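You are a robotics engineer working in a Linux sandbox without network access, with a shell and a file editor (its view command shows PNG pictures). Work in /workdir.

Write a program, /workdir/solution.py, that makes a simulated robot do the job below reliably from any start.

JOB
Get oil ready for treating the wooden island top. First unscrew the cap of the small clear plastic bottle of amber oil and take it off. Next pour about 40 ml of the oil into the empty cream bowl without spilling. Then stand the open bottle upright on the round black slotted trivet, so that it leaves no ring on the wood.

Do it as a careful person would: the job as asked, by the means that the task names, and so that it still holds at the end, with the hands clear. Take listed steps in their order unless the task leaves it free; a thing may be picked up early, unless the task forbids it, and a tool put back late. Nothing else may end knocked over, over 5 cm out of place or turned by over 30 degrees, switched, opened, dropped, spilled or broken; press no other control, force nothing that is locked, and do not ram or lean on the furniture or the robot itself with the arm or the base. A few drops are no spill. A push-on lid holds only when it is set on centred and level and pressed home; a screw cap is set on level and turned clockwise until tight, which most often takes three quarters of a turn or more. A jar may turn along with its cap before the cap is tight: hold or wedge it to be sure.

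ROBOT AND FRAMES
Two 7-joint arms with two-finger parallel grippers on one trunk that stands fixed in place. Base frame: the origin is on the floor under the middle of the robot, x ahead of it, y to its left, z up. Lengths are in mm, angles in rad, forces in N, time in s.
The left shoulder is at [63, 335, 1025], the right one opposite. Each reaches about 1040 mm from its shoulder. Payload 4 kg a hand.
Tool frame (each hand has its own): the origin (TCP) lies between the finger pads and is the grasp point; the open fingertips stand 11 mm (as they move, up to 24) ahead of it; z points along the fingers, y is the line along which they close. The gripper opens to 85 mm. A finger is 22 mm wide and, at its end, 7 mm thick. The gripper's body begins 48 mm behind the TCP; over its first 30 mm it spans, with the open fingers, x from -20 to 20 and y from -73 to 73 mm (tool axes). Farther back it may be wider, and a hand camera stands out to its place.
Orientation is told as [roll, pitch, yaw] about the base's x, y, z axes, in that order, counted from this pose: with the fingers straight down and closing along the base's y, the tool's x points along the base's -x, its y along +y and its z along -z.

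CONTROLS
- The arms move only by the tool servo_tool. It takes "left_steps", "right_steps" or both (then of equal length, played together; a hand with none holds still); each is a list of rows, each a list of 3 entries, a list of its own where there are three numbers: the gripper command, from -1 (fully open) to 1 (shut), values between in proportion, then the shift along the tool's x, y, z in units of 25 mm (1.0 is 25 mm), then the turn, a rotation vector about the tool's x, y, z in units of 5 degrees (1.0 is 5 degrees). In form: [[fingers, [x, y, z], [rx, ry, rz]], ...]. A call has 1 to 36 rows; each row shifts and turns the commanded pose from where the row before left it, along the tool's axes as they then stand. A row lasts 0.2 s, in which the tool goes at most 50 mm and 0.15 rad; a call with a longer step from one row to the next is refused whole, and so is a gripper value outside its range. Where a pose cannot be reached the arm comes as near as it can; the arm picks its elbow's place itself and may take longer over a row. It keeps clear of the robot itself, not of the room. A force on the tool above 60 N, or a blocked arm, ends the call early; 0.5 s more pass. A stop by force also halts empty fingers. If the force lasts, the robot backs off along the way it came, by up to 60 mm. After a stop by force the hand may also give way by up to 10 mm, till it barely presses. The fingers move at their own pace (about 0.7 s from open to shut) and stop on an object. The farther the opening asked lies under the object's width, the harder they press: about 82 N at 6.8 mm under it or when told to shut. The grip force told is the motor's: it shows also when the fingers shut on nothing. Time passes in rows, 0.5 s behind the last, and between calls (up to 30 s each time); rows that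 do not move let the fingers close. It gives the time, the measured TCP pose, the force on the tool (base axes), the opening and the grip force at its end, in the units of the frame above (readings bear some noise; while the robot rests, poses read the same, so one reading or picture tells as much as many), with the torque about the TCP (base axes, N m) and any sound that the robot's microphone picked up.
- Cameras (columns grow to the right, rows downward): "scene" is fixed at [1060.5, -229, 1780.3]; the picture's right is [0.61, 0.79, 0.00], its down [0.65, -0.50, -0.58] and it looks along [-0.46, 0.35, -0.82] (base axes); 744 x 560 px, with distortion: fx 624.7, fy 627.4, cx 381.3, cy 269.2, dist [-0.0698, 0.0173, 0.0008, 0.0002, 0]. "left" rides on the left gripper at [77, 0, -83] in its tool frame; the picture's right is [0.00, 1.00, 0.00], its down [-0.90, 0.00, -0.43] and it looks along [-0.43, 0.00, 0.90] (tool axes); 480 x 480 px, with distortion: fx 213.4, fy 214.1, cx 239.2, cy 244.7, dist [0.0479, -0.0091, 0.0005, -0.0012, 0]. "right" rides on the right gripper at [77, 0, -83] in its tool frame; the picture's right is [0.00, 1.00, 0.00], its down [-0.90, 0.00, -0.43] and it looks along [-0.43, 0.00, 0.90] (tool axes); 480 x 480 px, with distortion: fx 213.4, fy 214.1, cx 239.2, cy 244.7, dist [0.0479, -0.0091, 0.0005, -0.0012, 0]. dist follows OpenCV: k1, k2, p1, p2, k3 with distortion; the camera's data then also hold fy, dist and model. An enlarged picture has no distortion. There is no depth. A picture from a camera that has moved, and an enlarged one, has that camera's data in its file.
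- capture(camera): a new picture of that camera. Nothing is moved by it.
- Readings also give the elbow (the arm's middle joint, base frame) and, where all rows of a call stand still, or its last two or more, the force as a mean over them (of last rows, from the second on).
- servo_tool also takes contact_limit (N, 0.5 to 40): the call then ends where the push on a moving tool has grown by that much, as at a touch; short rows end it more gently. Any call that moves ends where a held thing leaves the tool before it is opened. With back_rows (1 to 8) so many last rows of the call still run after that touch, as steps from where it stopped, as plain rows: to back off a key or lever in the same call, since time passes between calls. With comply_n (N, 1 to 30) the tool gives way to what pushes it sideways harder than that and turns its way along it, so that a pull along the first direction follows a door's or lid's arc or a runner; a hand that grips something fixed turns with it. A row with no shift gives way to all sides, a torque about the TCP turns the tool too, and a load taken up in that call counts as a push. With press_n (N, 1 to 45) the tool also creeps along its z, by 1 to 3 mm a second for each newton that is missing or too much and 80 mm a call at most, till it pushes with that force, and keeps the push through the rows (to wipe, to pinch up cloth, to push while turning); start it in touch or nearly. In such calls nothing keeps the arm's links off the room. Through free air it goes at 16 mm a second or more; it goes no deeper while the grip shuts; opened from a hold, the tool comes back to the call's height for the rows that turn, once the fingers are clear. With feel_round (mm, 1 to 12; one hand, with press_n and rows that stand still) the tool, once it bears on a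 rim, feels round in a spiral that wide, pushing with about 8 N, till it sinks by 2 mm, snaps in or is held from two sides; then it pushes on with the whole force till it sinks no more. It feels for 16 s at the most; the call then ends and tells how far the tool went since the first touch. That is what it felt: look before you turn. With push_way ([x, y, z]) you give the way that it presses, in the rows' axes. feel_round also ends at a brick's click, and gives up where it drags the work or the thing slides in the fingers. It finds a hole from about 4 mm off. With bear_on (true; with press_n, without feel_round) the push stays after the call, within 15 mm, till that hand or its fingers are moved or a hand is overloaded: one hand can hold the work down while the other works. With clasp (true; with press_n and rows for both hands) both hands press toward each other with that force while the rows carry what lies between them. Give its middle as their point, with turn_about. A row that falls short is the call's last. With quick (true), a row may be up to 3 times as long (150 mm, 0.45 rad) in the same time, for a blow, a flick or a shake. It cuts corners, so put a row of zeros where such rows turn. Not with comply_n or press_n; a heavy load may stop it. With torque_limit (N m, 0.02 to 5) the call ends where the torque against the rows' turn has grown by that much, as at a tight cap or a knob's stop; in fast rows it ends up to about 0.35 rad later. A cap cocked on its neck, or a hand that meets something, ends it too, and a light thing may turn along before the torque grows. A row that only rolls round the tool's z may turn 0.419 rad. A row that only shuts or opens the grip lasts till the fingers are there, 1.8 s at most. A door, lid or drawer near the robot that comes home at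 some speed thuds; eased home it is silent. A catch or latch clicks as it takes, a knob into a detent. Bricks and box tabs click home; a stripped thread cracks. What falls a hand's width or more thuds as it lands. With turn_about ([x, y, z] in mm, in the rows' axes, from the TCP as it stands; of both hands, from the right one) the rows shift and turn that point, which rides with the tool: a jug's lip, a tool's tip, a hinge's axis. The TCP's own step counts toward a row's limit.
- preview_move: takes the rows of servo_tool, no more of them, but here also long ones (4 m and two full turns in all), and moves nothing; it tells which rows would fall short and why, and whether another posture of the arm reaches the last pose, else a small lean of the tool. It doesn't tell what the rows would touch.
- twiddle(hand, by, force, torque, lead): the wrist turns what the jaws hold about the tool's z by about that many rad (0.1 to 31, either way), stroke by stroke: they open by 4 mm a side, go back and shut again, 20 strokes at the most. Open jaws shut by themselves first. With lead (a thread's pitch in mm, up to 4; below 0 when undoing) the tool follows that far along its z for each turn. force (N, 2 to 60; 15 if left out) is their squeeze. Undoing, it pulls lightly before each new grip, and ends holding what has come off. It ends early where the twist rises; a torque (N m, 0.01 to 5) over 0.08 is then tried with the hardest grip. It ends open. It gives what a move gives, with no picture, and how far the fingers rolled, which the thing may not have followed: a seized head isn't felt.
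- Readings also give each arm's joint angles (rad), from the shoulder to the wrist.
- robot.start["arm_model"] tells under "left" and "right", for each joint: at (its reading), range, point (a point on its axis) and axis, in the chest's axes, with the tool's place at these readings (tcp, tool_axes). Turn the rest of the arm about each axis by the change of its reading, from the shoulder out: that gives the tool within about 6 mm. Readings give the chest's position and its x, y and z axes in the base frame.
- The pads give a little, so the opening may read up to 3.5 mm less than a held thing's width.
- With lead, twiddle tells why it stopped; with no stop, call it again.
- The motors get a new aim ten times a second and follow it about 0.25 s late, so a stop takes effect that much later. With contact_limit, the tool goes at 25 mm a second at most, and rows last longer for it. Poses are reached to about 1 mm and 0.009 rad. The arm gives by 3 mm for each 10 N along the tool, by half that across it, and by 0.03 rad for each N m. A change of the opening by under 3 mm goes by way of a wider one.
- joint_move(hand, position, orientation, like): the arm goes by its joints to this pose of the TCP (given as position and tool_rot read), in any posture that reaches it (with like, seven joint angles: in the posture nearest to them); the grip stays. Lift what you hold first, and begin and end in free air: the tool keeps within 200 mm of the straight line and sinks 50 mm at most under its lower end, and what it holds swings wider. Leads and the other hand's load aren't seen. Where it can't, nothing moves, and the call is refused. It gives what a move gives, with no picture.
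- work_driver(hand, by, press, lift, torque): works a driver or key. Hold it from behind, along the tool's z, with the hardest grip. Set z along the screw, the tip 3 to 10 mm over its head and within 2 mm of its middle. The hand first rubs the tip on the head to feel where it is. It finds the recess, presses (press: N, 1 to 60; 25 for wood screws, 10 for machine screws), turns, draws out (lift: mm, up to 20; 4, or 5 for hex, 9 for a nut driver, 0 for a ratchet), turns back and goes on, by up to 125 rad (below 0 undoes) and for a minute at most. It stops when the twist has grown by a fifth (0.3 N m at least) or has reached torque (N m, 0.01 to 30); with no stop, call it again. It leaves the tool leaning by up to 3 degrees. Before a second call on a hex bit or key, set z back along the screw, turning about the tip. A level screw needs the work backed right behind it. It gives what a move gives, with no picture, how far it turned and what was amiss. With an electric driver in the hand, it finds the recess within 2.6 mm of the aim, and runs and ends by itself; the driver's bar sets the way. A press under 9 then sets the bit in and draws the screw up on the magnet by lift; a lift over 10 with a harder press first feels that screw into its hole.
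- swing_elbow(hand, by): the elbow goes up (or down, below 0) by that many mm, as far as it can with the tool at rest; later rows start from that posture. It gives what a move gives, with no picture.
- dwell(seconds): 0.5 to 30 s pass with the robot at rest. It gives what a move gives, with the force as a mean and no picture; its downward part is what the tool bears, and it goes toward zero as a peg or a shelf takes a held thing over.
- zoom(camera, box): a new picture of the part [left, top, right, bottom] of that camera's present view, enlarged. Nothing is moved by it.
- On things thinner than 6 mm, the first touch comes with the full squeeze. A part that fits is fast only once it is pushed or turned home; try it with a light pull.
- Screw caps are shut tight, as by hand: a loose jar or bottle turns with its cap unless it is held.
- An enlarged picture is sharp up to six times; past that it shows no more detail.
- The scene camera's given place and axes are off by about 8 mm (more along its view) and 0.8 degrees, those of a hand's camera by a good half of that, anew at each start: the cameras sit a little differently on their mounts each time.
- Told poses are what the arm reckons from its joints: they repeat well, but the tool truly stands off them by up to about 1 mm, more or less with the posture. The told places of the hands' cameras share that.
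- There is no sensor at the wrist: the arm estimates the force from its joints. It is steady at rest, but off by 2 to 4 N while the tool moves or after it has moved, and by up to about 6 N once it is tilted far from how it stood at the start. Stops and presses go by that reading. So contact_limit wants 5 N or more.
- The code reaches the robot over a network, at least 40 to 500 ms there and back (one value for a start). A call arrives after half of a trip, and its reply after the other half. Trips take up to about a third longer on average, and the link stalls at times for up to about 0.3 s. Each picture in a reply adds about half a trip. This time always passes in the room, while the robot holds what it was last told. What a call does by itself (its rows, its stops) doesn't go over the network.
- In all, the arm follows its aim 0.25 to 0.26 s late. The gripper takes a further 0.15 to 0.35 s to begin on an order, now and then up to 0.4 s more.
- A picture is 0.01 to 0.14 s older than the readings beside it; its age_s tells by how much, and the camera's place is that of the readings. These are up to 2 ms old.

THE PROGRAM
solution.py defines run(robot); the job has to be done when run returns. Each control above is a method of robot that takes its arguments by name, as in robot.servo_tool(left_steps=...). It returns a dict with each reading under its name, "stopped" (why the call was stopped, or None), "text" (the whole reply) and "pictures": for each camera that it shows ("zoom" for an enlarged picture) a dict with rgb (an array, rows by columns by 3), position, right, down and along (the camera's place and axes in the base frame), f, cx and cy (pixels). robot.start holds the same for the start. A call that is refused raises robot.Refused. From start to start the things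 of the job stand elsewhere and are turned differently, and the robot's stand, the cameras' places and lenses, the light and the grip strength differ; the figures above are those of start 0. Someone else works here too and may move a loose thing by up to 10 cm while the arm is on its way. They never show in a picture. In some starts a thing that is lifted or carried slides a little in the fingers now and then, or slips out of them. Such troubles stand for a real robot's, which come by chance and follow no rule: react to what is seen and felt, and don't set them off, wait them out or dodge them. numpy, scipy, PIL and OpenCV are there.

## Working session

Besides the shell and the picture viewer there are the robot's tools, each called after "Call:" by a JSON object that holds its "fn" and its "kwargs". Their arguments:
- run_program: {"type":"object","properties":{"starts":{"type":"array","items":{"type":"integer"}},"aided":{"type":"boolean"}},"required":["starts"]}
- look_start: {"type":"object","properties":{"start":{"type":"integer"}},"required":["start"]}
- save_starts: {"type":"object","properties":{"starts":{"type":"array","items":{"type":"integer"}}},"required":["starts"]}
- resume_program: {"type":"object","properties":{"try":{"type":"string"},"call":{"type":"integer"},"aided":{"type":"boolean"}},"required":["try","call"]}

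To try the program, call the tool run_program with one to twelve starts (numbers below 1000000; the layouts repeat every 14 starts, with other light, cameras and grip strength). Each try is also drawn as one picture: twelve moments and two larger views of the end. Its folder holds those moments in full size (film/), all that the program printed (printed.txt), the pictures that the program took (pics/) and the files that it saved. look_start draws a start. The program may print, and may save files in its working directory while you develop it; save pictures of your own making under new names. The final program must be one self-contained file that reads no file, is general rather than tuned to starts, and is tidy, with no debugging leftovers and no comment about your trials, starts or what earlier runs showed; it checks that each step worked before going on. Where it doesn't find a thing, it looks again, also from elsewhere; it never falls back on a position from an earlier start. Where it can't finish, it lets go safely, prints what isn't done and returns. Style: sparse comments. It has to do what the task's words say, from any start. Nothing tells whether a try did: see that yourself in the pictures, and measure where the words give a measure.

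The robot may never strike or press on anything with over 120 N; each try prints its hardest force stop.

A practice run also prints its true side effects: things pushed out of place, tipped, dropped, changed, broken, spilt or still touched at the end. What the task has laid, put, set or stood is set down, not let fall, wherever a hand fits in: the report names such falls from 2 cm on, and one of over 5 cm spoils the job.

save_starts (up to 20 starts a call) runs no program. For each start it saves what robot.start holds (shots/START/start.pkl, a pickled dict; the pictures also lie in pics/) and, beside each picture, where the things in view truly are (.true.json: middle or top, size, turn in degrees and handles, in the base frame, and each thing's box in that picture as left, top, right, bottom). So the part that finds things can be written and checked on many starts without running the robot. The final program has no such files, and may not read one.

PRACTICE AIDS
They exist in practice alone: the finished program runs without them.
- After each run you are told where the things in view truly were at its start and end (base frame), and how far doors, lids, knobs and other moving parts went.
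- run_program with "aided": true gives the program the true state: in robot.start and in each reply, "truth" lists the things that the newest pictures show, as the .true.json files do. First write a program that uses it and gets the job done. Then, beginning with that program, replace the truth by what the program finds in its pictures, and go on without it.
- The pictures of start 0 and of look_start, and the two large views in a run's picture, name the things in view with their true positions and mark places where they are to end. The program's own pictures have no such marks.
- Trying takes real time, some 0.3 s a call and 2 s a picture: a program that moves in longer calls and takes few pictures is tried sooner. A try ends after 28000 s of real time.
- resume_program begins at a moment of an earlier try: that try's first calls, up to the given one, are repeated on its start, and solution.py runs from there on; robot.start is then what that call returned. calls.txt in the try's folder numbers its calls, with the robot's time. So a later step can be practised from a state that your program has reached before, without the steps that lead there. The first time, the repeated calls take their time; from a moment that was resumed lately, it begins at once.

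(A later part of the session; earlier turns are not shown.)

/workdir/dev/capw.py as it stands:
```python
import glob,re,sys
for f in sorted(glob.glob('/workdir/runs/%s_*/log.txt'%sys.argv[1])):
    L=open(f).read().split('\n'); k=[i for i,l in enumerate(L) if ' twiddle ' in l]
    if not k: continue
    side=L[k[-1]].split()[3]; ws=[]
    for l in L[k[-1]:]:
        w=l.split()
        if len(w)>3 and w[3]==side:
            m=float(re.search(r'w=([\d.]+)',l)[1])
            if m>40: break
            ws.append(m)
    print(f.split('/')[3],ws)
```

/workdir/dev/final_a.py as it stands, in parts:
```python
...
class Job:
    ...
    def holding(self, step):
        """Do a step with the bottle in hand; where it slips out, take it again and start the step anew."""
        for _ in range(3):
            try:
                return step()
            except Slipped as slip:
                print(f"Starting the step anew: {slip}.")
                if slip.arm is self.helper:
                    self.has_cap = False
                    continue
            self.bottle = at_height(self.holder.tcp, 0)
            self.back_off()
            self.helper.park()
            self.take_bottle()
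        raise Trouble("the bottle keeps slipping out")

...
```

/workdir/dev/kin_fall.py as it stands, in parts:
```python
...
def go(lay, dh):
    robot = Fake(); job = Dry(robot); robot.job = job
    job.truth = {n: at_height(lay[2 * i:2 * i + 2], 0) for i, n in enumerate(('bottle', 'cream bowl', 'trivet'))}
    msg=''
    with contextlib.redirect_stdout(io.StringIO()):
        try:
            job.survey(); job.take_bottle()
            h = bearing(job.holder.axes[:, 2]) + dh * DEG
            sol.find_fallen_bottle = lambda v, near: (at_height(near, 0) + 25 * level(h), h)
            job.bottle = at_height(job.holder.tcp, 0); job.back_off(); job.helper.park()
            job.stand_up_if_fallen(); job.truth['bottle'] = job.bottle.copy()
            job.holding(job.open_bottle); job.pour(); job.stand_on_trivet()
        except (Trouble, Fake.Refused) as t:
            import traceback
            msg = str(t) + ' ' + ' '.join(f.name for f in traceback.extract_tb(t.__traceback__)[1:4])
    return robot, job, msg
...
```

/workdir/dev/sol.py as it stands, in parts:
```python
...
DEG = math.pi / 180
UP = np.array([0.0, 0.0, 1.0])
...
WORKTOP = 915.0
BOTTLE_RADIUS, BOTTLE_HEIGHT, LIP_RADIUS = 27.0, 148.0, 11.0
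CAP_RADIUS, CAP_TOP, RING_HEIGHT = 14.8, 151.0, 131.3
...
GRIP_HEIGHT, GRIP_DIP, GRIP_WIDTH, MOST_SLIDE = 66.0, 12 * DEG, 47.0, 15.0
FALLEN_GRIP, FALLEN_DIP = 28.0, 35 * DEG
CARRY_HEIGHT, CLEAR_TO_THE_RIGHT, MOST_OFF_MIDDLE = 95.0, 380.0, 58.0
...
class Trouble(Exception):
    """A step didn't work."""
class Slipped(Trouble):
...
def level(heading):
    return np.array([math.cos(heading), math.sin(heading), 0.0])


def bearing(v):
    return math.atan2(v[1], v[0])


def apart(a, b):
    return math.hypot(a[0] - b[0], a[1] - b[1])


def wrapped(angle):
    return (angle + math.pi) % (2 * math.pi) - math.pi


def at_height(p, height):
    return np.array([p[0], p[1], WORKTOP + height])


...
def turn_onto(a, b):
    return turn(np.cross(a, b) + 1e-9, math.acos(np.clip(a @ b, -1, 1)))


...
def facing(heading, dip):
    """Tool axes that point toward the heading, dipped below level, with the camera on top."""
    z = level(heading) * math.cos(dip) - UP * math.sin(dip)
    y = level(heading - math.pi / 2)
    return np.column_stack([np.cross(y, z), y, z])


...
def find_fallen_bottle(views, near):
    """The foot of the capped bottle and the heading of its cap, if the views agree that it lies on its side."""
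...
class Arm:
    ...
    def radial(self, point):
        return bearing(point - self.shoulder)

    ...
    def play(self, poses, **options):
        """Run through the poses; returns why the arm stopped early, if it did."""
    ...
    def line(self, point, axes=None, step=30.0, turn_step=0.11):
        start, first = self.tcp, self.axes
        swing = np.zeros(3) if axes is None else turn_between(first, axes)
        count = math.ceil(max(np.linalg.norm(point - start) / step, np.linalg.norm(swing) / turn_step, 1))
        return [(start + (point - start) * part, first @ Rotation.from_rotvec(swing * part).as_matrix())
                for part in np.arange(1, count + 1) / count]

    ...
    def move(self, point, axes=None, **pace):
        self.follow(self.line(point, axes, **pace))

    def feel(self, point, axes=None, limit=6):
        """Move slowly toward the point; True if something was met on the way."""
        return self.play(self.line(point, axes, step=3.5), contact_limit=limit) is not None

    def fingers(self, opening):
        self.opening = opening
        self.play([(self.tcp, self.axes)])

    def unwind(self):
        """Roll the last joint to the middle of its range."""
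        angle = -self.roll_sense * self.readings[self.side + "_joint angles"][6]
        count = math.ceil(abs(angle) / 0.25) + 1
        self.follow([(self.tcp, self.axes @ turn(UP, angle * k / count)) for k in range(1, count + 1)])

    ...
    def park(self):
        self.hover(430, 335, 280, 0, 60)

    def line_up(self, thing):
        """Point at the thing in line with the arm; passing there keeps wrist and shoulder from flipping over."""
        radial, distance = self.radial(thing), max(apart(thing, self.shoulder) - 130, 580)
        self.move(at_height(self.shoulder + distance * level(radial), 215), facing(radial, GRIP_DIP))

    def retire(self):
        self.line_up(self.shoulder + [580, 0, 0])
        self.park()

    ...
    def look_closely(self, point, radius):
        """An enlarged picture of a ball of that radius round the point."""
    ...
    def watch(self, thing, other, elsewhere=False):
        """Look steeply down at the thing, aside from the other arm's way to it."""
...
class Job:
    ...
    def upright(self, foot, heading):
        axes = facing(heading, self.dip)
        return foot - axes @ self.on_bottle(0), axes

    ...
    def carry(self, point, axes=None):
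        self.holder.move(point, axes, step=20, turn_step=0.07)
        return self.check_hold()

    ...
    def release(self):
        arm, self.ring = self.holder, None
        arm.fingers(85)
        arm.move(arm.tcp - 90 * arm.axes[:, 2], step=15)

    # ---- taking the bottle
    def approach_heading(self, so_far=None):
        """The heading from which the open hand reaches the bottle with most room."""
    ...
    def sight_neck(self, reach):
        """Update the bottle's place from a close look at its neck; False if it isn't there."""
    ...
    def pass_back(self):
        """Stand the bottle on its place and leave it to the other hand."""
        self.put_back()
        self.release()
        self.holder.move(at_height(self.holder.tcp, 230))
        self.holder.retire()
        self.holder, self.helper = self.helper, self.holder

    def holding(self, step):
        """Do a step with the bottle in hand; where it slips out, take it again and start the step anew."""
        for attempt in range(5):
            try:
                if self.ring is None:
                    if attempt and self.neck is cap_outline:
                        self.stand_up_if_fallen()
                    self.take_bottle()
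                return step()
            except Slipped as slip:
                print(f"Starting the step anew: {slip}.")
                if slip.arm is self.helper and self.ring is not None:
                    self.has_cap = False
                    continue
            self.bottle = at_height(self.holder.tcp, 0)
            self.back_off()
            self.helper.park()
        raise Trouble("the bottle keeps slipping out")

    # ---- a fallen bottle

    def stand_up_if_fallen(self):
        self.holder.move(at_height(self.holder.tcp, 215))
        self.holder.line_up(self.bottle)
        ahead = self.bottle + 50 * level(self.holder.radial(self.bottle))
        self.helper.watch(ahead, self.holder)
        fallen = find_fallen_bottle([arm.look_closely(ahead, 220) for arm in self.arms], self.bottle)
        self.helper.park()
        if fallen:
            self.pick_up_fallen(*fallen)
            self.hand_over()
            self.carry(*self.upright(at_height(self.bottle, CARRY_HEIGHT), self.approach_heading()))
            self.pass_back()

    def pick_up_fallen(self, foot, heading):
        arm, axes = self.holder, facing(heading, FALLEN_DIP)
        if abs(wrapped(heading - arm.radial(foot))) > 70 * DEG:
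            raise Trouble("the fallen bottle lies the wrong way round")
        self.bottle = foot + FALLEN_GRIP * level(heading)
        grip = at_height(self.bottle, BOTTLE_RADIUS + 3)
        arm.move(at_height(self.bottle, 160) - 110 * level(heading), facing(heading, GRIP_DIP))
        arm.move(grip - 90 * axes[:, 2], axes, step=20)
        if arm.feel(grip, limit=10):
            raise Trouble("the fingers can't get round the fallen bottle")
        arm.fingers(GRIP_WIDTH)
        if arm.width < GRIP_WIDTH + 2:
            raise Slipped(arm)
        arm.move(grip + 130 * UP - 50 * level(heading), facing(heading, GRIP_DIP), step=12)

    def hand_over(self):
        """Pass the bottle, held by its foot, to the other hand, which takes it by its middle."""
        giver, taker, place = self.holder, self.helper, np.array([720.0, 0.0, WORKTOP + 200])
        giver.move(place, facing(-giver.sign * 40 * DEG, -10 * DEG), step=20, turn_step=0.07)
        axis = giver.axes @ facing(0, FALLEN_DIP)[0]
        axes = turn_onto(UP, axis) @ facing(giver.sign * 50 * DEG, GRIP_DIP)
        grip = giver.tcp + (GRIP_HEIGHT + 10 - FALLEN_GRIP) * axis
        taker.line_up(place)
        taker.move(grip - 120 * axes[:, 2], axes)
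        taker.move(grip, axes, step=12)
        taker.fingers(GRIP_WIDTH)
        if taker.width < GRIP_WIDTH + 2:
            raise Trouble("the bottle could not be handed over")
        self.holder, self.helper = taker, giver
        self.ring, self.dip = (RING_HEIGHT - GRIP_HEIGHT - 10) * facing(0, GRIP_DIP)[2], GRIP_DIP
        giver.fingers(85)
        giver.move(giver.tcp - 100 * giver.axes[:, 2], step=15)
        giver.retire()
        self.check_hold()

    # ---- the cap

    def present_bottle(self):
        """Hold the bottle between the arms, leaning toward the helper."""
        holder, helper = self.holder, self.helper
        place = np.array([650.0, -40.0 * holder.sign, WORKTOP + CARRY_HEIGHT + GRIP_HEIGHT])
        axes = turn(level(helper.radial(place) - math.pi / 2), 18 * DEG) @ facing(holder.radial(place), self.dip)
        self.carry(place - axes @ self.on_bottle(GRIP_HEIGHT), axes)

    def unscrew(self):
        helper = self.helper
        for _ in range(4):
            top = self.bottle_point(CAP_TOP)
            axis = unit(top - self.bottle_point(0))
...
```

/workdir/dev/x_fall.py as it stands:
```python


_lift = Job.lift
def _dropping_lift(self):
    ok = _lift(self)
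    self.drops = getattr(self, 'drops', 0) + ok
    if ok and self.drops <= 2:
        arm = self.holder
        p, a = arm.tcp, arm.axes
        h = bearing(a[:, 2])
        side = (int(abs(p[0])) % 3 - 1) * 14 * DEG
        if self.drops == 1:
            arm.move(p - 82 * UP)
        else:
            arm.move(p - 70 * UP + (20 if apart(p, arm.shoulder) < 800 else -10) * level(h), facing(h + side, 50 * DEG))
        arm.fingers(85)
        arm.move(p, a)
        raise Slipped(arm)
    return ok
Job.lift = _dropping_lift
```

```bash
cd /workdir/runs; for s in 20 21 23 24; do echo == $s; grep -E "fallen|Start|Stopp|Done|While|down|lookout" 036_start$s/out.txt | head -20 | cut -c1-150; done; for s in 14 17 18 25; do grep -E "fallen|Done" 036_start$s/out.txt | cut -c1-70 | tr '\n' ' '; echo; done; sed -n '62,80p' 036_start20/log.txt | cut -c1-220; tail -6 036_start23/log.txt | cut -c1-220
```

```text
== 20
  lookout [656. 204. 915.] -35 -12 [848. 376. 915.]
Starting the step anew: the left hand lost what it held.
  fallen None
  lookout [668. 196. 915.] -37 -12 [848. 376. 915.]
Starting the step anew: the left hand lost what it held.
  fallen (np.float32(0.6725231), array([656., 200., 915.]), np.float64(5.916666164260777))
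Starting the step anew: the left hand lost what it held.
  fallen (np.float32(0.7547042), array([600., 200., 915.]), np.float64(5.916666164260777))
Stopped: the left arm fell short of [ 523.  229. 1075.]. Not done: take the cap off; pour the oil; stand the bottle on the trivet.
== 21
  lookout [796.  56. 915.] -21 -21 [776. 408. 915.]
Starting the step anew: the left hand lost what it held.
  fallen None
  lookout [796.  56. 915.] -21 -21 [776. 408. 915.]
Starting the step anew: the left hand lost what it held.
  fallen None
Stopped: the bottle was not found. Not done: take the cap off; pour the oil; stand the bottle on the trivet.
== 23
  lookout [504. -12. 915.] -73 -38 [744. 212. 915.]
Starting the step anew: the left hand lost what it held.
  fallen (np.float32(0.48274934), array([464., -44., 915.]), np.float64(0.8377580409572782))
Stopped: the fallen bottle lies the wrong way round. Not done: take the cap off; pour the oil; stand the bottle on the trivet.
== 24
  lookout [676. 152. 915.] 5 -17 [692. 308. 915.]
  lookout [676. 152. 915.] 4 -17 [692. 312. 915.]
Starting the step anew: the left hand lost what it held.
  fallen None
  lookout [676. 152. 915.] 4 -17 [692. 312. 915.]
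Starting the step anew: the left hand lost what it held.
  fallen (np.float32(0.64944285), array([680., 148., 915.]), np.float64(0.05235987755982989))
  down True [ 0.1 -0.1 -0.1]
  lookout [704. 148. 915.] -1 -16 [692. 312. 915.]
  down True [ 1.4  0.2 -0.7]
  lookout [704. 148. 915.] -1 -16 [696. 312. 915.]
  down True [ 1.1 -1.  -0.1]
Done: the cap is off, 37 ml are in the bowl and the bottle stands on the trivet.
  fallen None   fallen (np.float32(0.59016716), array([708.,  32., 915.]), np.float6 Done: the cap is off, 38 ml are in the bowl and the bottle stands on t 
  fallen None   fallen (np.float32(0.69256806), array([652.,  60., 915.]), np.float6 Done: the cap is off, 40 ml are in the bowl and the bottle stands on t 
  fallen None   fallen (np.float32(0.7120354), array([732., -88., 915.]), np.float64 Done: the cap is off, 40 ml are in the bowl and the bottle stands on t 
  fallen None   fallen (np.float32(0.74786305), array([628., -60., 915.]), np.float6 Done: the cap is off, 40 ml are in the bowl and the bottle stands on t 
62 servo_tool t=101.8 left [613.7, 217.7, 995.8] q=[0.686, 0.38, 0.799, 2.208, 1.021, -0.616, -0.901] F=[-0.8, 2.2, 0.3] w=85.2 None | []
63 servo_tool t=107.8 left [680.4, 188.7, 945.4] q=[0.66, 0.634, 0.763, 2.047, 0.897, -0.696, -0.934] F=[-1.7, 1.2, 2.2] w=85.2 None | []
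64 servo_tool t=110.0 left [680.3, 188.7, 945.4] q=[0.66, 0.635, 0.763, 2.047, 0.897, -0.696, -0.934] F=[-1.2, 1.7, 1.9] w=52.8 None | []
65 servo_tool t=113.6 left [635.4, 209.1, 1075.3] q=[0.714, 0.459, 0.89, 2.321, 0.606, -1.089, -0.599] F=[-1.5, 0.4, 0.2] w=46.8 stopped in row 12 (left hand): the held thing left the tool; the commanded pose is now the 
66 servo_tool t=115.3 left [635.4, 209.0, 1075.2] q=[0.714, 0.459, 0.89, 2.321, 0.606, -1.089, -0.599] F=[-1.4, 0.6, 0.3] w=84.7 None | []
67 servo_tool t=121.4 left [526.5, 250.6, 1101.0] q=[-1.281, 0.426, -1.421, 2.531, 0.187, -0.738, 0.326] F=[0.1, 1.7, -0.2] w=84.7 None | []
68 servo_tool t=122.4 right [429.9, -335.6, 1195.4] q=[0.885, -0.333, 0.578, 1.726, 0.34, 1.196, -0.326] F=[-0.4, 0.9, -0.3] w=85.2 None | []
69 servo_tool t=123.5 left [525.3, 250.7, 1129.6] q=[-1.513, 0.386, -1.649, 2.475, 0.213, -0.597, 0.246] F=[-1.3, 1.8, -0.2] w=84.7 None | []
70 servo_tool t=125.2 left [632.6, 210.1, 1130.8] q=[-0.642, 0.393, -1.075, 2.232, -0.374, -0.757, 0.581] F=[0.4, 2.0, 1.8] w=84.7 None | []
71 servo_tool t=128.8 right [579.2, 8.4, 1184.4] q=[1.014, 0.159, 0.548, 1.669, -0.4, 0.424, 0.382] F=[-0.8, 0.5, 1.1] w=85.2 None | []
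72 zoom {'camera': 'left', 'box': [55, 111, 424, 480]} [('block oil bottle', [670.0, 175.0, 942.0], 90), ('lid', [735.0, 150.0, 942.0], 90)]
73 zoom {'camera': 'right', 'box': [84, 130, 300, 347]} [('block oil bottle', [670.0, 175.0, 942.0], 90), ('lid', [735.0, 150.0, 942.0], 90)]
74 servo_tool t=135.8 right [430.9, -336.2, 1195.3] q=[0.904, -0.342, 0.59, 1.733, 0.353, 1.189, -0.333] F=[0.5, 0.6, 1.3] w=85.2 None | []
75 servo_tool t=138.0 left [545.0, 226.0, 1085.1] q=[-0.99, 0.634, -1.436, 2.531, -0.232, -0.942, 0.745] F=[0.2, -0.8, 2.9] w=84.7 None | ['left hand out of reach, approached as far as the arm can: row 5 (row 5: joint 4 
76 servo_tool t=139.0 right [431.3, -335.7, 1194.8] q=[0.904, -0.339, 0.59, 1.731, 0.353, 1.189, -0.333] F=[0.3, 0.8, 0.7] w=85.2 None | []
77 servo_tool t=140.2 right [431.5, -335.9, 1245.2] q=[0.906, -0.309, 0.583, 1.555, 0.321, 1.335, -0.286] F=[-0.5, 0.4, 0.6] w=85.2 None | []
78 servo_tool t=141.4 right [429.3, -335.7, 1194.9] q=[0.899, -0.337, 0.581, 1.731, 0.354, 1.196, -0.346] F=[-0.2, 0.5, 1.6] w=85.2 None | []
30 zoom {'camera': 'left', 'box': [31, 68, 442, 480]} [('block oil bottle', [499.0, -3.0, 989.0], 0), ('lid', [499.0, -3.0, 1058.0], 0)]
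31 zoom {'camera': 'right', 'box': [131, 122, 344, 335]} [('block oil bottle', [499.0, -3.0, 989.0], 0), ('lid', [499.0, -3.0, 1058.0], 0)]
32 servo_tool t=46.4 right [430.9, -336.1, 1194.5] q=[0.319, -0.248, 0.25, 1.717, 0.093, 1.145, -0.073] F=[-0.3, 0.9, 0.0] w=85.3 None | []
33 servo_tool t=47.2 right [431.0, -335.6, 1194.3] q=[0.319, -0.248, 0.246, 1.719, 0.096, 1.143, -0.077] F=[-0.6, 1.4, 0.1] w=85.3 None | []
34 servo_tool t=48.2 right [430.5, -335.7, 1244.0] q=[0.321, -0.229, 0.244, 1.545, 0.087, 1.297, -0.063] F=[-1.9, -0.3, 0.5] w=85.3 None | []
35 servo_tool t=49.3 right [429.5, -334.7, 1195.1] q=[0.307, -0.253, 0.229, 1.723, 0.101, 1.14, -0.091] F=[-0.7, 0.1, 2.0] w=85.3 None | []
```

```bash
cd /workdir/dev; python3 - <<'E'
s=open('p4_job.py').read()
s=s.replace("if slip.arm is self.helper and self.ring is not None:","if slip.arm is self.helper:")
a=s.index("    # ---- a fallen bottle"); b=s.index("    # ---- the cap\n")
s=s[:a]+'''    # ---- a fallen bottle

    def stand_up_if_fallen(self):
        self.holder.move(at_height(self.holder.tcp, 215))
        if self.sight_neck(48):
            return
        ahead = self.bottle + 50 * level(bearing(self.holder.axes[:, 2]))
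        self.holder.line_up(self.bottle)
        self.helper.watch(ahead, self.holder)
        fallen = find_fallen_bottle([arm.look_closely(ahead, 220) for arm in self.arms], self.bottle)
        self.helper.park()
        if fallen is not None:
            self.stand_up(*fallen)

    def stand_up(self, foot, heading):
        """Pick the lying bottle up by its foot; the other hand takes it over and stands it where it lay."""
        arm, steep, shallow = self.holder, facing(heading, FALLEN_DIP), facing(heading, GRIP_DIP)
        if abs(wrapped(heading - arm.radial(foot))) > 70 * DEG:
            raise Trouble("the bottle has fallen over and can't be reached from its foot")
        self.bottle = foot + FALLEN_GRIP * level(heading)
        grip = at_height(self.bottle, BOTTLE_RADIUS + 3)
        arm.move(grip + 130 * UP - 50 * level(heading), shallow)
        arm.move(grip - 70 * steep[:, 2] + 15 * UP, steep, step=20)
        if not arm.feel(grip, limit=10):
            arm.fingers(GRIP_WIDTH)
        if not GRIP_WIDTH + 2 < arm.width < 2 * BOTTLE_RADIUS + 3:
            raise Slipped(arm)
        arm.move(grip + 130 * UP, shallow, step=12)
        if self.hand_over():
            self.carry(*self.upright(at_height(self.bottle, CARRY_HEIGHT), self.approach_heading()))
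            self.pass_back()
        else:
            arm.move(grip + 130 * UP, shallow)
            arm.feel(grip, steep)
            self.release()
            raise Trouble("the fallen bottle could not be passed to the other hand")

    def hand_over(self):
        giver, taker, height = self.holder, self.helper, GRIP_HEIGHT + 10
        giver.move(np.array([720.0, 0.0, WORKTOP + 200]), facing(-giver.sign * 40 * DEG, -10 * DEG), step=20)
        axis = giver.axes @ facing(0, FALLEN_DIP)[0]
        axes = turn_onto(UP, axis) @ facing(giver.sign * 50 * DEG, GRIP_DIP)
        grip = giver.tcp + (height - FALLEN_GRIP) * axis
        taker.line_up(grip)
        taker.move(grip - 120 * axes[:, 2], axes)
        if not taker.play(taker.line(grip, axes, step=12)):
            taker.fingers(GRIP_WIDTH)
        taken = GRIP_WIDTH + 2 < taker.width < 2 * BOTTLE_RADIUS + 6
        if taken:
            self.holder, self.helper = taker, giver
            self.ring, self.dip = (RING_HEIGHT - height) * facing(0, GRIP_DIP)[2], GRIP_DIP
        self.helper.let_go()
        self.helper.retire()
        return taken

'''+s[b:]
s=s.replace('''        arm, self.ring = self.holder, None
        arm.fingers(85)
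        arm.move(arm.tcp - 90 * arm.axes[:, 2], step=15)
''','''        self.ring = None
        self.holder.let_go()
''').replace('''        arm, self.ring = self.holder, None
        arm.fingers(85)
        arm.move(arm.tcp - max(120 - apart(arm.tcp, self.bottle), 1) * arm.axes[:, 2], step=15)
''','''        self.ring = None
        self.holder.let_go(max(120 - apart(self.holder.tcp, self.bottle), 1))
''')
open('p4_job.py','w').write(s)
s=open('p3_arm.py').read()
s=s.replace('''    def unwind(self):''','''    def let_go(self, back=90):
        self.fingers(85)
        self.move(self.tcp - back * self.axes[:, 2], step=15)

    def unwind(self):''')
open('p3_arm.py','w').write(s)
s=open('kin_fall.py').read()
s=s.replace("job.stand_up_if_fallen();","job.sight_neck=lambda r: False; job.stand_up_if_fallen(); del job.sight_neck;")
open('kin_fall.py','w').write(s)
E
./build.sh; python3 kin_fall.py | cut -c1-200 | grep -E "short|reach|3\.[01] [0-9.]*\] q2"; python3 kin.py | cut -c1-170 | grep -E ":"; python3 kin.py 200 | tail -5 | cut -c1-250;  cat sol.py x_fall.py dev_tail.py > ../solution.py
```

```text
2 -35 l [3.1 3.1 1.3 1.4] q2>-0.6 q4 0.0-2.3 q6 1.5 | r [0.8 1.3 1.9 1.8] q2>-0.3 q4 1.4-2.3 q6 1.5 the left arm fell short of [ 776.  -64. 1130.] holding take_bottle face_bottle
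104 [ 478.   -2.  916.  251. 1021. -229.]  r [0.6 0.3 1.8 2.7] q2>-0.3 q4 0.6-2.3 q6 1.7 | l 
121 [ 662.   21.  844.  408.  974. -314.]  r [0.6 0.4 0.5 2.7] q2>-0.3 q4 0.6-2.4 q6 1.7 | l 
130 [ 656.  161.  855.  428.  944. -300.]  r [0.6 0.9 0.6 2.7] q2>-0.3 q4 0.6-2.2 q6 1.7 | l 
177 [ 460.   -6.  884.  371.  957. -274.]  r [0.6 0.3 1.8 2.7] q2>-0.3 q4 0.6-2.3 q6 1.7 | l 
179 [ 877.  199.  856.  427.  960. -279.]  r [0.9 0.5 0.8 2.7] q2>-0.3 q4 0.6-1.9 q6 1.7 | l 
```

```bash
cd /workdir/dev; tail -8 kin.py; python3 kin.py 300 | cut -c1-200
```

```text
            robot, job, msg = dry(np.array(lay, float))
            print(i, summary(robot, job), msg)
    else:
        res = multiprocessing.Pool().map(one, range(int(sys.argv[1])))
        bad = [r for r in res if r[2] or r[4] > 2.5]
        print(len([r for r in res if r[2]]), 'failed of', len(res))
        for r in bad[:25]: print(r[0], r[1], r[2], r[3][:50])
0 failed of 300
57 [ 687.  174.  887.  267.  971. -257.]  r [0.6 0.8 3.  2.7] q2>-0.3 q4 0.6-2.1 q6 1.7 | l 
60 [ 893. -125.  885.  381.  981. -244.]  r [0.6 0.3 0.3 2.7] q2>-0.3 q4 0.6-1.9 q6 1.7 | l 
104 [ 478.   -2.  916.  251. 1021. -229.]  r [0.6 0.3 1.8 2.7] q2>-0.3 q4 0.6-2.3 q6 1.7 | l 
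121 [ 662.   21.  844.  408.  974. -314.]  r [0.6 0.4 0.5 2.7] q2>-0.3 q4 0.6-2.4 q6 1.7 | l 
130 [ 656.  161.  855.  428.  944. -300.]  r [0.6 0.9 0.6 2.7] q2>-0.3 q4 0.6-2.2 q6 1.7 | l 
177 [ 460.   -6.  884.  371.  957. -274.]  r [0.6 0.3 1.8 2.7] q2>-0.3 q4 0.6-2.3 q6 1.7 | l 
179 [ 877.  199.  856.  427.  960. -279.]  r [0.9 0.5 0.8 2.7] q2>-0.3 q4 0.6-1.9 q6 1.7 | l 
202 [ 827.  -95.  890.  396.  971. -283.]  r [0.6 0.3 0.2 2.7] q2>-0.3 q4 0.6-2.1 q6 1.7 | l 
276 [ 641.   53.  910.  228.  926. -341.]  r [0.6 0.3 0.5 2.7] q2>-0.3 q4 0.6-2.4 q6 1.7 | l 
284 [ 632.   77.  842.  394.  949. -282.]  r [0.6 0.3 0.3 2.7] q2>-0.3 q4 0.6-2.4 q6 1.7 | l 
```

Call:
{"fn": "run_program", "kwargs": {"starts": [34,37,22,26,15,48], "aided": true}}

```text
start 34: the program ran to its end; ended at 379 s after 191 calls; force stops 0; side effects: none; picture: runs/037_start34/film.png
truly, at the start (base frame, mm): block oil bottle middle [660.0, 202.0, 989.0], turned -129.0 degrees; prep bowl middle [853.0, 378.0, 949.0], turned 57.0 degrees; trivet top [674.0, -98.0, 933.0], turned 73.0 degrees; trivet middle [674.0, -98.0, 924.0], turned 73.0 degrees; lid middle [660.0, 202.0, 1058.0], turned -129.0 degrees
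truly, at the end (base frame, mm): block oil bottle middle [677.0, -101.0, 1007.0], turned -160.0 degrees; prep bowl middle [853.0, 378.0, 949.0], turned 57.0 degrees; trivet top [674.0, -98.0, 933.0], turned 73.0 degrees; trivet middle [674.0, -98.0, 924.0], turned 73.0 degrees; wooden spoon middle [639.0, -380.0, 923.0], turned 92.0 degrees; lid middle [707.0, -301.0, 923.0], turned 0.0 degrees
truly, parts that move: gadget drawer slides from 0 (shut) to 470 (open) mm: 0 at the start, 0 to 0 on the way, 0 at the end; cloth drawer slides from 0 (shut) to 470 (open) mm: 0 at the start, 0 to 0 on the way, 0 at the end; kitchen scale tare button slides from 0 (shut) to 2 (open) mm: -0 at the start, -0 to -0 on the way, -0 at the end

start 37: the program ran to its end; ended at 367 s after 189 calls; force stops 0; side effects: none; picture: runs/037_start37/film.png
truly, at the start (base frame, mm): block oil bottle middle [500.0, -2.0, 989.0], turned -169.0 degrees; prep bowl middle [746.0, 212.0, 949.0], turned 35.0 degrees; trivet top [661.0, -223.0, 933.0], turned -67.0 degrees; lid middle [500.0, -2.0, 1058.0], turned -169.0 degrees; wooden spoon middle [481.0, -430.0, 923.0], turned 92.0 degrees; trivet middle [661.0, -223.0, 924.0], turned -67.0 degrees
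truly, at the end (base frame, mm): block oil bottle middle [663.0, -220.0, 1007.0], turned -114.0 degrees; prep bowl middle [746.0, 212.0, 949.0], turned 35.0 degrees; trivet top [661.0, -223.0, 933.0], turned -67.0 degrees; lid middle [625.0, -24.0, 923.0], turned 80.0 degrees; trivet middle [661.0, -223.0, 924.0], turned -67.0 degrees; wooden spoon middle [481.0, -430.0, 923.0], turned 92.0 degrees; egg middle [815.0, -9.0, 943.0], turned -132.0 degrees; egg bowl middle [811.0, 10.0, 949.0], turned 0.0 degrees; turner middle [511.0, -652.0, 1063.0], turned 90.0 degrees; egg middle [815.0, 34.0, 944.0], turned -160.0 degrees; slotted spoon middle [490.0, -669.0, 1061.0], turned 97.0 degrees; wooden spatula middle [535.0, -678.0, 1051.0], turned 78.0 degrees; kitchen scale middle [701.0, -500.0, 924.0], turned 90.0 degrees; kitchen scale tare button middle [787.0, -445.0, 934.0], slid to -0.0 (shut 0.0, open 2.0); rice cup middle [940.0, -170.0, 965.0], turned 0.0 degrees; utensil crock middle [511.0, -710.0, 988.0], turned 0.0 degrees
truly, parts that move: gadget drawer slides from 0 (shut) to 470 (open) mm: 0 at the start, 0 to 0 on the way, 0 at the end; kitchen scale tare button slides from 0 (shut) to 2 (open) mm: -0 at the start, -0 to -0 on the way, -0 at the end

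start 22: the program ran to its end; ended at 386 s after 185 calls; force stops 0; side effects: none; picture: runs/037_start22/film.png
truly, at the start (base frame, mm): block oil bottle middle [661.0, 11.0, 989.0], turned 48.0 degrees; prep bowl middle [793.0, 387.0, 949.0], turned 113.0 degrees; trivet top [821.0, -220.0, 933.0], turned 31.0 degrees; lid middle [661.0, 11.0, 1058.0], turned 48.0 degrees
truly, at the end (base frame, mm): block oil bottle middle [818.0, -221.0, 1007.0], turned 47.0 degrees; prep bowl middle [793.0, 387.0, 949.0], turned 113.0 degrees; trivet top [821.0, -220.0, 933.0], turned 31.0 degrees; lid middle [688.0, -123.0, 923.0], turned -134.0 degrees; trivet middle [821.0, -220.0, 924.0], turned 31.0 degrees; wooden spoon middle [646.0, -380.0, 923.0], turned 92.0 degrees; wooden spatula middle [700.0, -628.0, 1051.0], turned 78.0 degrees; kitchen scale middle [866.0, -450.0, 924.0], turned 90.0 degrees; utensil crock middle [676.0, -660.0, 988.0], turned 0.0 degrees; egg middle [980.0, 41.0, 943.0], turned -132.0 degrees; egg bowl middle [976.0, 60.0, 949.0], turned 0.0 degrees; kitchen scale tare button middle [952.0, -395.0, 934.0], slid to -0.0 (shut 0.0, open 2.0); egg middle [980.0, 84.0, 944.0], turned -160.0 degrees
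truly, parts that move: gadget drawer slides from 0 (shut) to 470 (open) mm: 0 at the start, 0 to 0 on the way, 0 at the end; cloth drawer slides from 0 (shut) to 470 (open) mm: 0 at the start, 0 to 0 on the way, 0 at the end; kitchen scale tare button slides from 0 (shut) to 2 (open) mm: -0 at the start, -0 to -0 on the way, -0 at the end

start 26: the program ran to its end; ended at 400 s after 189 calls; force stops 0; side effects: none; picture: runs/037_start26/film.png
truly, at the start (base frame, mm): block oil bottle middle [693.0, -14.0, 989.0], turned 105.0 degrees; prep bowl middle [792.0, 234.0, 949.0], turned 170.0 degrees; trivet top [778.0, -250.0, 933.0], turned -14.0 degrees; lid middle [693.0, -14.0, 1058.0], turned 105.0 degrees
truly, at the end (base frame, mm): block oil bottle middle [779.0, -252.0, 1007.0], turned 65.0 degrees; prep bowl middle [792.0, 234.0, 949.0], turned 170.0 degrees; trivet top [778.0, -250.0, 933.0], turned -14.0 degrees; trivet middle [778.0, -250.0, 924.0], turned -14.0 degrees; wooden spoon middle [614.0, -430.0, 923.0], turned 92.0 degrees; lid middle [684.0, -353.0, 923.0], turned -139.0 degrees; turner middle [644.0, -652.0, 1063.0], turned 90.0 degrees; slotted spoon middle [623.0, -669.0, 1061.0], turned 97.0 degrees; wooden spatula middle [668.0, -678.0, 1051.0], turned 78.0 degrees; egg middle [948.0, -9.0, 943.0], turned -132.0 degrees; egg bowl middle [944.0, 10.0, 949.0], turned 0.0 degrees; kitchen scale middle [834.0, -500.0, 924.0], turned 90.0 degrees; egg middle [948.0, 34.0, 944.0], turned -160.0 degrees; utensil crock middle [644.0, -710.0, 988.0], turned 0.0 degrees; kitchen scale tare button middle [920.0, -445.0, 934.0], slid to -0.0 (shut 0.0, open 2.0)
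truly, parts that move: gadget drawer slides from 0 (shut) to 470 (open) mm: 0 at the start, 0 to 0 on the way, 0 at the end; kitchen scale tare button slides from 0 (shut) to 2 (open) mm: -0 at the start, -0 to -0 on the way, -0 at the end; cloth drawer slides from 0 (shut) to 470 (open) mm: 0 at the start, 0 to 0 on the way, 0 at the end

start 15: the program ran to its end; ended at 369 s after 213 calls; force stops 0; side effects: none; picture: runs/037_start15/film.png
truly, at the start (base frame, mm): block oil bottle middle [791.0, 75.0, 989.0], turned 22.0 degrees; prep bowl middle [742.0, 266.0, 949.0], turned 129.0 degrees; trivet top [829.0, -95.0, 933.0], turned 172.0 degrees
truly, at the end (base frame, mm): block oil bottle middle [834.0, -92.0, 1007.0], turned -14.0 degrees; prep bowl middle [742.0, 266.0, 949.0], turned 129.0 degrees; trivet top [829.0, -95.0, 933.0], turned 172.0 degrees; trivet middle [829.0, -95.0, 924.0], turned 172.0 degrees; lid middle [716.0, -239.0, 923.0], turned 136.0 degrees; wooden spoon middle [777.0, -430.0, 923.0], turned 92.0 degrees
truly, parts that move: gadget drawer slides from 0 (shut) to 470 (open) mm: 0 at the start, 0 to 0 on the way, 0 at the end; cloth drawer slides from 0 (shut) to 470 (open) mm: 0 at the start, 0 to 0 on the way, 0 at the end; kitchen scale tare button slides from 0 (shut) to 2 (open) mm: -0 at the start, -0 to -0 on the way, -0 at the end

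start 48: the program ran to its end; ended at 360 s after 188 calls; force stops 0; side effects: block oil/cap on the floor; picture: runs/037_start48/film.png
truly, at the start (base frame, mm): block oil bottle middle [660.0, 202.0, 989.0], turned -129.0 degrees; prep bowl middle [853.0, 378.0, 949.0], turned 57.0 degrees; trivet top [674.0, -98.0, 933.0], turned 73.0 degrees; lid middle [660.0, 202.0, 1058.0], turned -129.0 degrees; trivet middle [674.0, -98.0, 924.0], turned 73.0 degrees
truly, at the end (base frame, mm): block oil bottle middle [680.0, -99.0, 1007.0], turned -170.0 degrees; prep bowl middle [853.0, 378.0, 949.0], turned 57.0 degrees; trivet top [674.0, -98.0, 933.0], turned 73.0 degrees; trivet middle [674.0, -98.0, 924.0], turned 73.0 degrees; wooden spoon middle [639.0, -380.0, 923.0], turned 92.0 degrees
truly, parts that move: gadget drawer slides from 0 (shut) to 470 (open) mm: 0 at the start, 0 to 0 on the way, 0 at the end; kitchen scale tare button slides from 0 (shut) to 2 (open) mm: -0 at the start, -0 to -0 on the way, -0 at the end; cloth drawer slides from 0 (shut) to 470 (open) mm: 0 at the start, 0 to 0 on the way, 0 at the end
```

```bash
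cd /workdir/runs; for s in 34 37 22 26 15 48; do grep -E "fallen|Done|fell" 037_start$s/out.txt | cut -c1-60 | tr '\n' ' '; echo; done; grep -B2 -A13 twiddle 037_start48/log.txt | sed -E 's/q=\[[^]]*\]//g; s/\(.block oil bottle[^)]*\), //; s/\{[^}]*\}//' | cut -c1-200; cd ../dev; python3 capw.py 036;  python3 capw.py 037
```

```text
  fallen (np.float32(0.73304534), array([672., 212., 915.]), Done: the cap is off, 41 ml are in the bowl and the bottle s 
  fallen (np.float32(0.8332219), array([512.,   4., 915.]),  Done: the cap is off, 38 ml are in the bowl and the bottle s 
  fallen (np.float32(0.70093876), array([652.,   8., 915.]), Done: the cap is off, 38 ml are in the bowl and the bottle s 
  fallen (np.float32(0.6767964), array([700., -12., 915.]),  Done: the cap is off, 40 ml are in the bowl and the bottle s 
  fallen (np.float32(0.7351418), array([792.,  68., 915.]),  Done: the cap is off, 39 ml are in the bowl and the bottle s 
  fallen (np.float32(0.5984947), array([664., 208., 915.]),  The cap is off, but it fell instead of being set down. Done: the cap is off, 38 ml are in the bowl and the bottle s 
100 servo_tool t=164.3 right [612.5, -57.2, 1201.9]  F=[0.5, -1.7, 0.4] w=84.8 None | []
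101 servo_tool t=166.5 right [624.5, -50.9, 1166.3]  F=[-0.8, -3.3, 0.5] w=48.0 None | []
102 twiddle t=193.5 right [620.6, -54.0, 1174.4]  F=[0.8, -1.8, -1.6] w=29.5 it has come off its thread and is still held | []
103 servo_tool t=196.7 right [607.8, -60.7, 1217.4]  F=[1.3, -2.0, 0.2] w=29.5 None | []
104 zoom  [('lid', [612.0, -59.0, 1204.0], 18)]
105 servo_tool t=201.1 right [608.0, -60.0, 1218.1]  F=[0.4, 0.1, 0.6] w=29.5 None | []
106 servo_tool t=203.3 right [598.8, -250.7, 1129.8]  F=[0.5, 0.1, 1.8] w=29.2 None | []
107 servo_tool t=210.6 left [719.1, 536.4, 1081.9]  F=[1.5, -1.9, -2.9] w=51.5 None | []
108 zoom  [('lid', [605.0, -251.0, 1118.0], 31)]
109 servo_tool t=211.9 right [600.6, -249.6, 1129.5]  F=[0.3, -1.8, -1.5] w=29.2 None | []
110 capture  [('lid', [606.0, -250.0, 1118.0], 31)]
111 servo_tool t=213.9 right [719.5, -284.1, 1051.0]  F=[0.6, 0.7, 0.9] w=29.2 None | []
112 servo_tool t=215.8 right [720.5, -284.2, 959.7]  F=[1.2, -1.9, -0.1] w=29.2 None | []
113 servo_tool t=218.1 right [719.7, -284.3, 938.4]  F=[1.1, -0.4, 5.6] w=29.2 None | []
114 servo_tool t=218.9 right [720.0, -283.4, 954.6]  F=[2.7, -1.6, 1.4] w=29.2 None | []
115 servo_tool t=220.5 right [719.7, -284.3, 1049.9]  F=[1.0, -1.4, -0.1] w=29.2 None | []
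036_start14 [29.1, 29.1, 29.1, 29.1, 29.1, 29.1, 29.1, 29.1]
036_start17 [29.1, 29.1, 29.1, 29.1, 29.1, 29.1, 29.1, 29.1]
036_start18 [29.2, 29.2, 29.2, 29.2, 29.2, 29.2, 29.2, 29.2]
036_start24 [29.7, 29.7, 29.7, 29.0, 29.0, 29.0, 29.0, 29.0]
036_start25 [29.2, 29.2, 29.2, 29.2, 29.2, 29.2, 29.2, 29.2]
037_start15 [29.3, 29.3, 29.3, 29.3, 29.3, 29.3, 29.3, 29.3]
037_start22 [28.9, 28.9, 28.9, 28.9, 28.9, 28.9, 28.9, 28.9]
037_start26 [29.7, 29.7, 29.7, 29.7, 29.7, 29.7, 29.7, 29.7]
037_start34 [29.1, 29.1, 29.1, 29.1, 29.1, 29.1, 29.1, 29.1]
037_start37 [29.1, 29.1, 29.1, 29.1, 29.1, 29.1, 29.1, 29.1]
037_start48 [29.5, 29.5, 29.5, 29.2, 29.2, 29.2, 29.2, 29.2, 29.2, 29.2, 25.2, 25.2]
```

```bash
cd /workdir/runs; sed -n '113,130p' 037_start48/log.txt | sed -E 's/q=\[[^]]*\]//g; s/\(.block oil bottle[^)]*\), //; s/\{[^}]*\}//' | cut -c1-200; grep -A3 "cap spot" 037_start48/out.txt | cut -c1-120; echo; grep -h "cap spot" 01[5-9]*/out.txt 02[01]*/out.txt 03*/out.txt | sed -E 's/.*(True|False) \[.* ([0-9.]+) *\]/\1 \2/' | sort | awk '{printf "%s %s, ", substr($1,1,1), $2}'
```

```text
113 servo_tool t=218.1 right [719.7, -284.3, 938.4]  F=[1.1, -0.4, 5.6] w=29.2 None | []
114 servo_tool t=218.9 right [720.0, -283.4, 954.6]  F=[2.7, -1.6, 1.4] w=29.2 None | []
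115 servo_tool t=220.5 right [719.7, -284.3, 1049.9]  F=[1.0, -1.4, -0.1] w=29.2 None | []
116 servo_tool t=221.8 right [687.5, -360.1, 1050.3]  F=[2.3, -0.2, 1.7] w=25.2 None | []
117 servo_tool t=222.8 right [688.0, -360.0, 1039.0]  F=[-0.3, 0.9, -2.9] w=25.2 stopped in row 2 (right hand): the held thing left the tool; the commanded pose is now the measured one | []
118 servo_tool t=223.6 left [722.1, 537.3, 1085.9]  F=[1.2, -3.0, -3.0] w=51.5 None | []
119 zoom  [('block oil bottle', [722.0, 536.0, 1091.0], 1)]
120 servo_tool t=227.0 right [429.2, -335.5, 1194.5]  F=[1.0, -1.0, -0.9] w=85.2 None | []
121 servo_tool t=227.8 left [722.1, 537.1, 1085.8]  F=[1.3, -2.9, -2.7] w=51.5 None | []
122 servo_tool t=232.3 right [733.5, 141.0, 1248.3]  F=[0.9, -2.9, -0.6] w=85.2 None | []
123 zoom  [('block oil bottle', [722.0, 537.0, 1090.0], 1)]
124 zoom  [('block oil bottle', [722.0, 536.0, 1090.0], 1)]
125 servo_tool t=233.8 left [731.7, 542.5, 1085.4]  F=[-0.2, -3.3, -2.7] w=51.5 None | []
126 zoom  [('block oil bottle', [731.0, 541.0, 1090.0], 1)]
127 servo_tool t=239.9 left [852.3, 470.5, 1053.7]  F=[-0.2, -2.2, -1.3] w=51.5 None | []
128 zoom  [('block oil bottle', [852.0, 466.0, 1056.0], 69)]
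129 zoom  [('block oil bottle', [852.0, 466.0, 1057.0], 69)]
130 servo_tool t=242.6 left [857.4, 471.9, 1043.2]  F=[1.2, -1.5, -1.3] w=51.5 None | []
  cap spot [ 720. -284.  915.] False [ 719.7 -284.3  938.4]
Starting the step anew: the right hand lost what it held.
  hold [ 58.5   0.6 -16.9] 13.6 ['0.79'] 51.5
The cap is off, but it fell instead of being set down.

F 938.4, T 937.4, T 937.9, T 938., T 938.1, T 938.3, T 938.3, T 938.3, T 938.5, T 938.5, T 938.5, T 938.5, T 938.6, T 938.6, T 938.6, T 938.6, T 938.6, T 938.6, T 938.6, T 938.7, T 938.7, T 938.7, T 938.7, T 938.7, T 938.7, T 938.7, T 938.7, T 938.7, T 938.7, T 938.7, T 938.7, T 938.7, T 938.8, T 938.8, T 938.8, T 938.8, T 938.8, T 938.8, T 938.8, T 938.8, T 938.8, T 938.8, T 938.9, T 938.9, T 938.9, T 938.9, T 938.9, T 939., T 939., T 939., T 939., T 939., T 939., T 939.1, T 939.1, T 939.1, T 939.1, T 939.1, T 939.2, T 939.2, T 939.2, T 939.2, T 939.2, T 939.3, T 939.3, T 939.3, T 939.3, T 939.3, T 939.4, T 939.5, T 939.6, T 939.6, T 939.6, T 939.6, T 939.7, T 939.8, T 939.9, T 939.9, T 939.9, T 940., T 940., T 940.2, T 940.3, T 940.3, T 940.5, T 940.6, T 940.6, T 940.6, T 941., 
```

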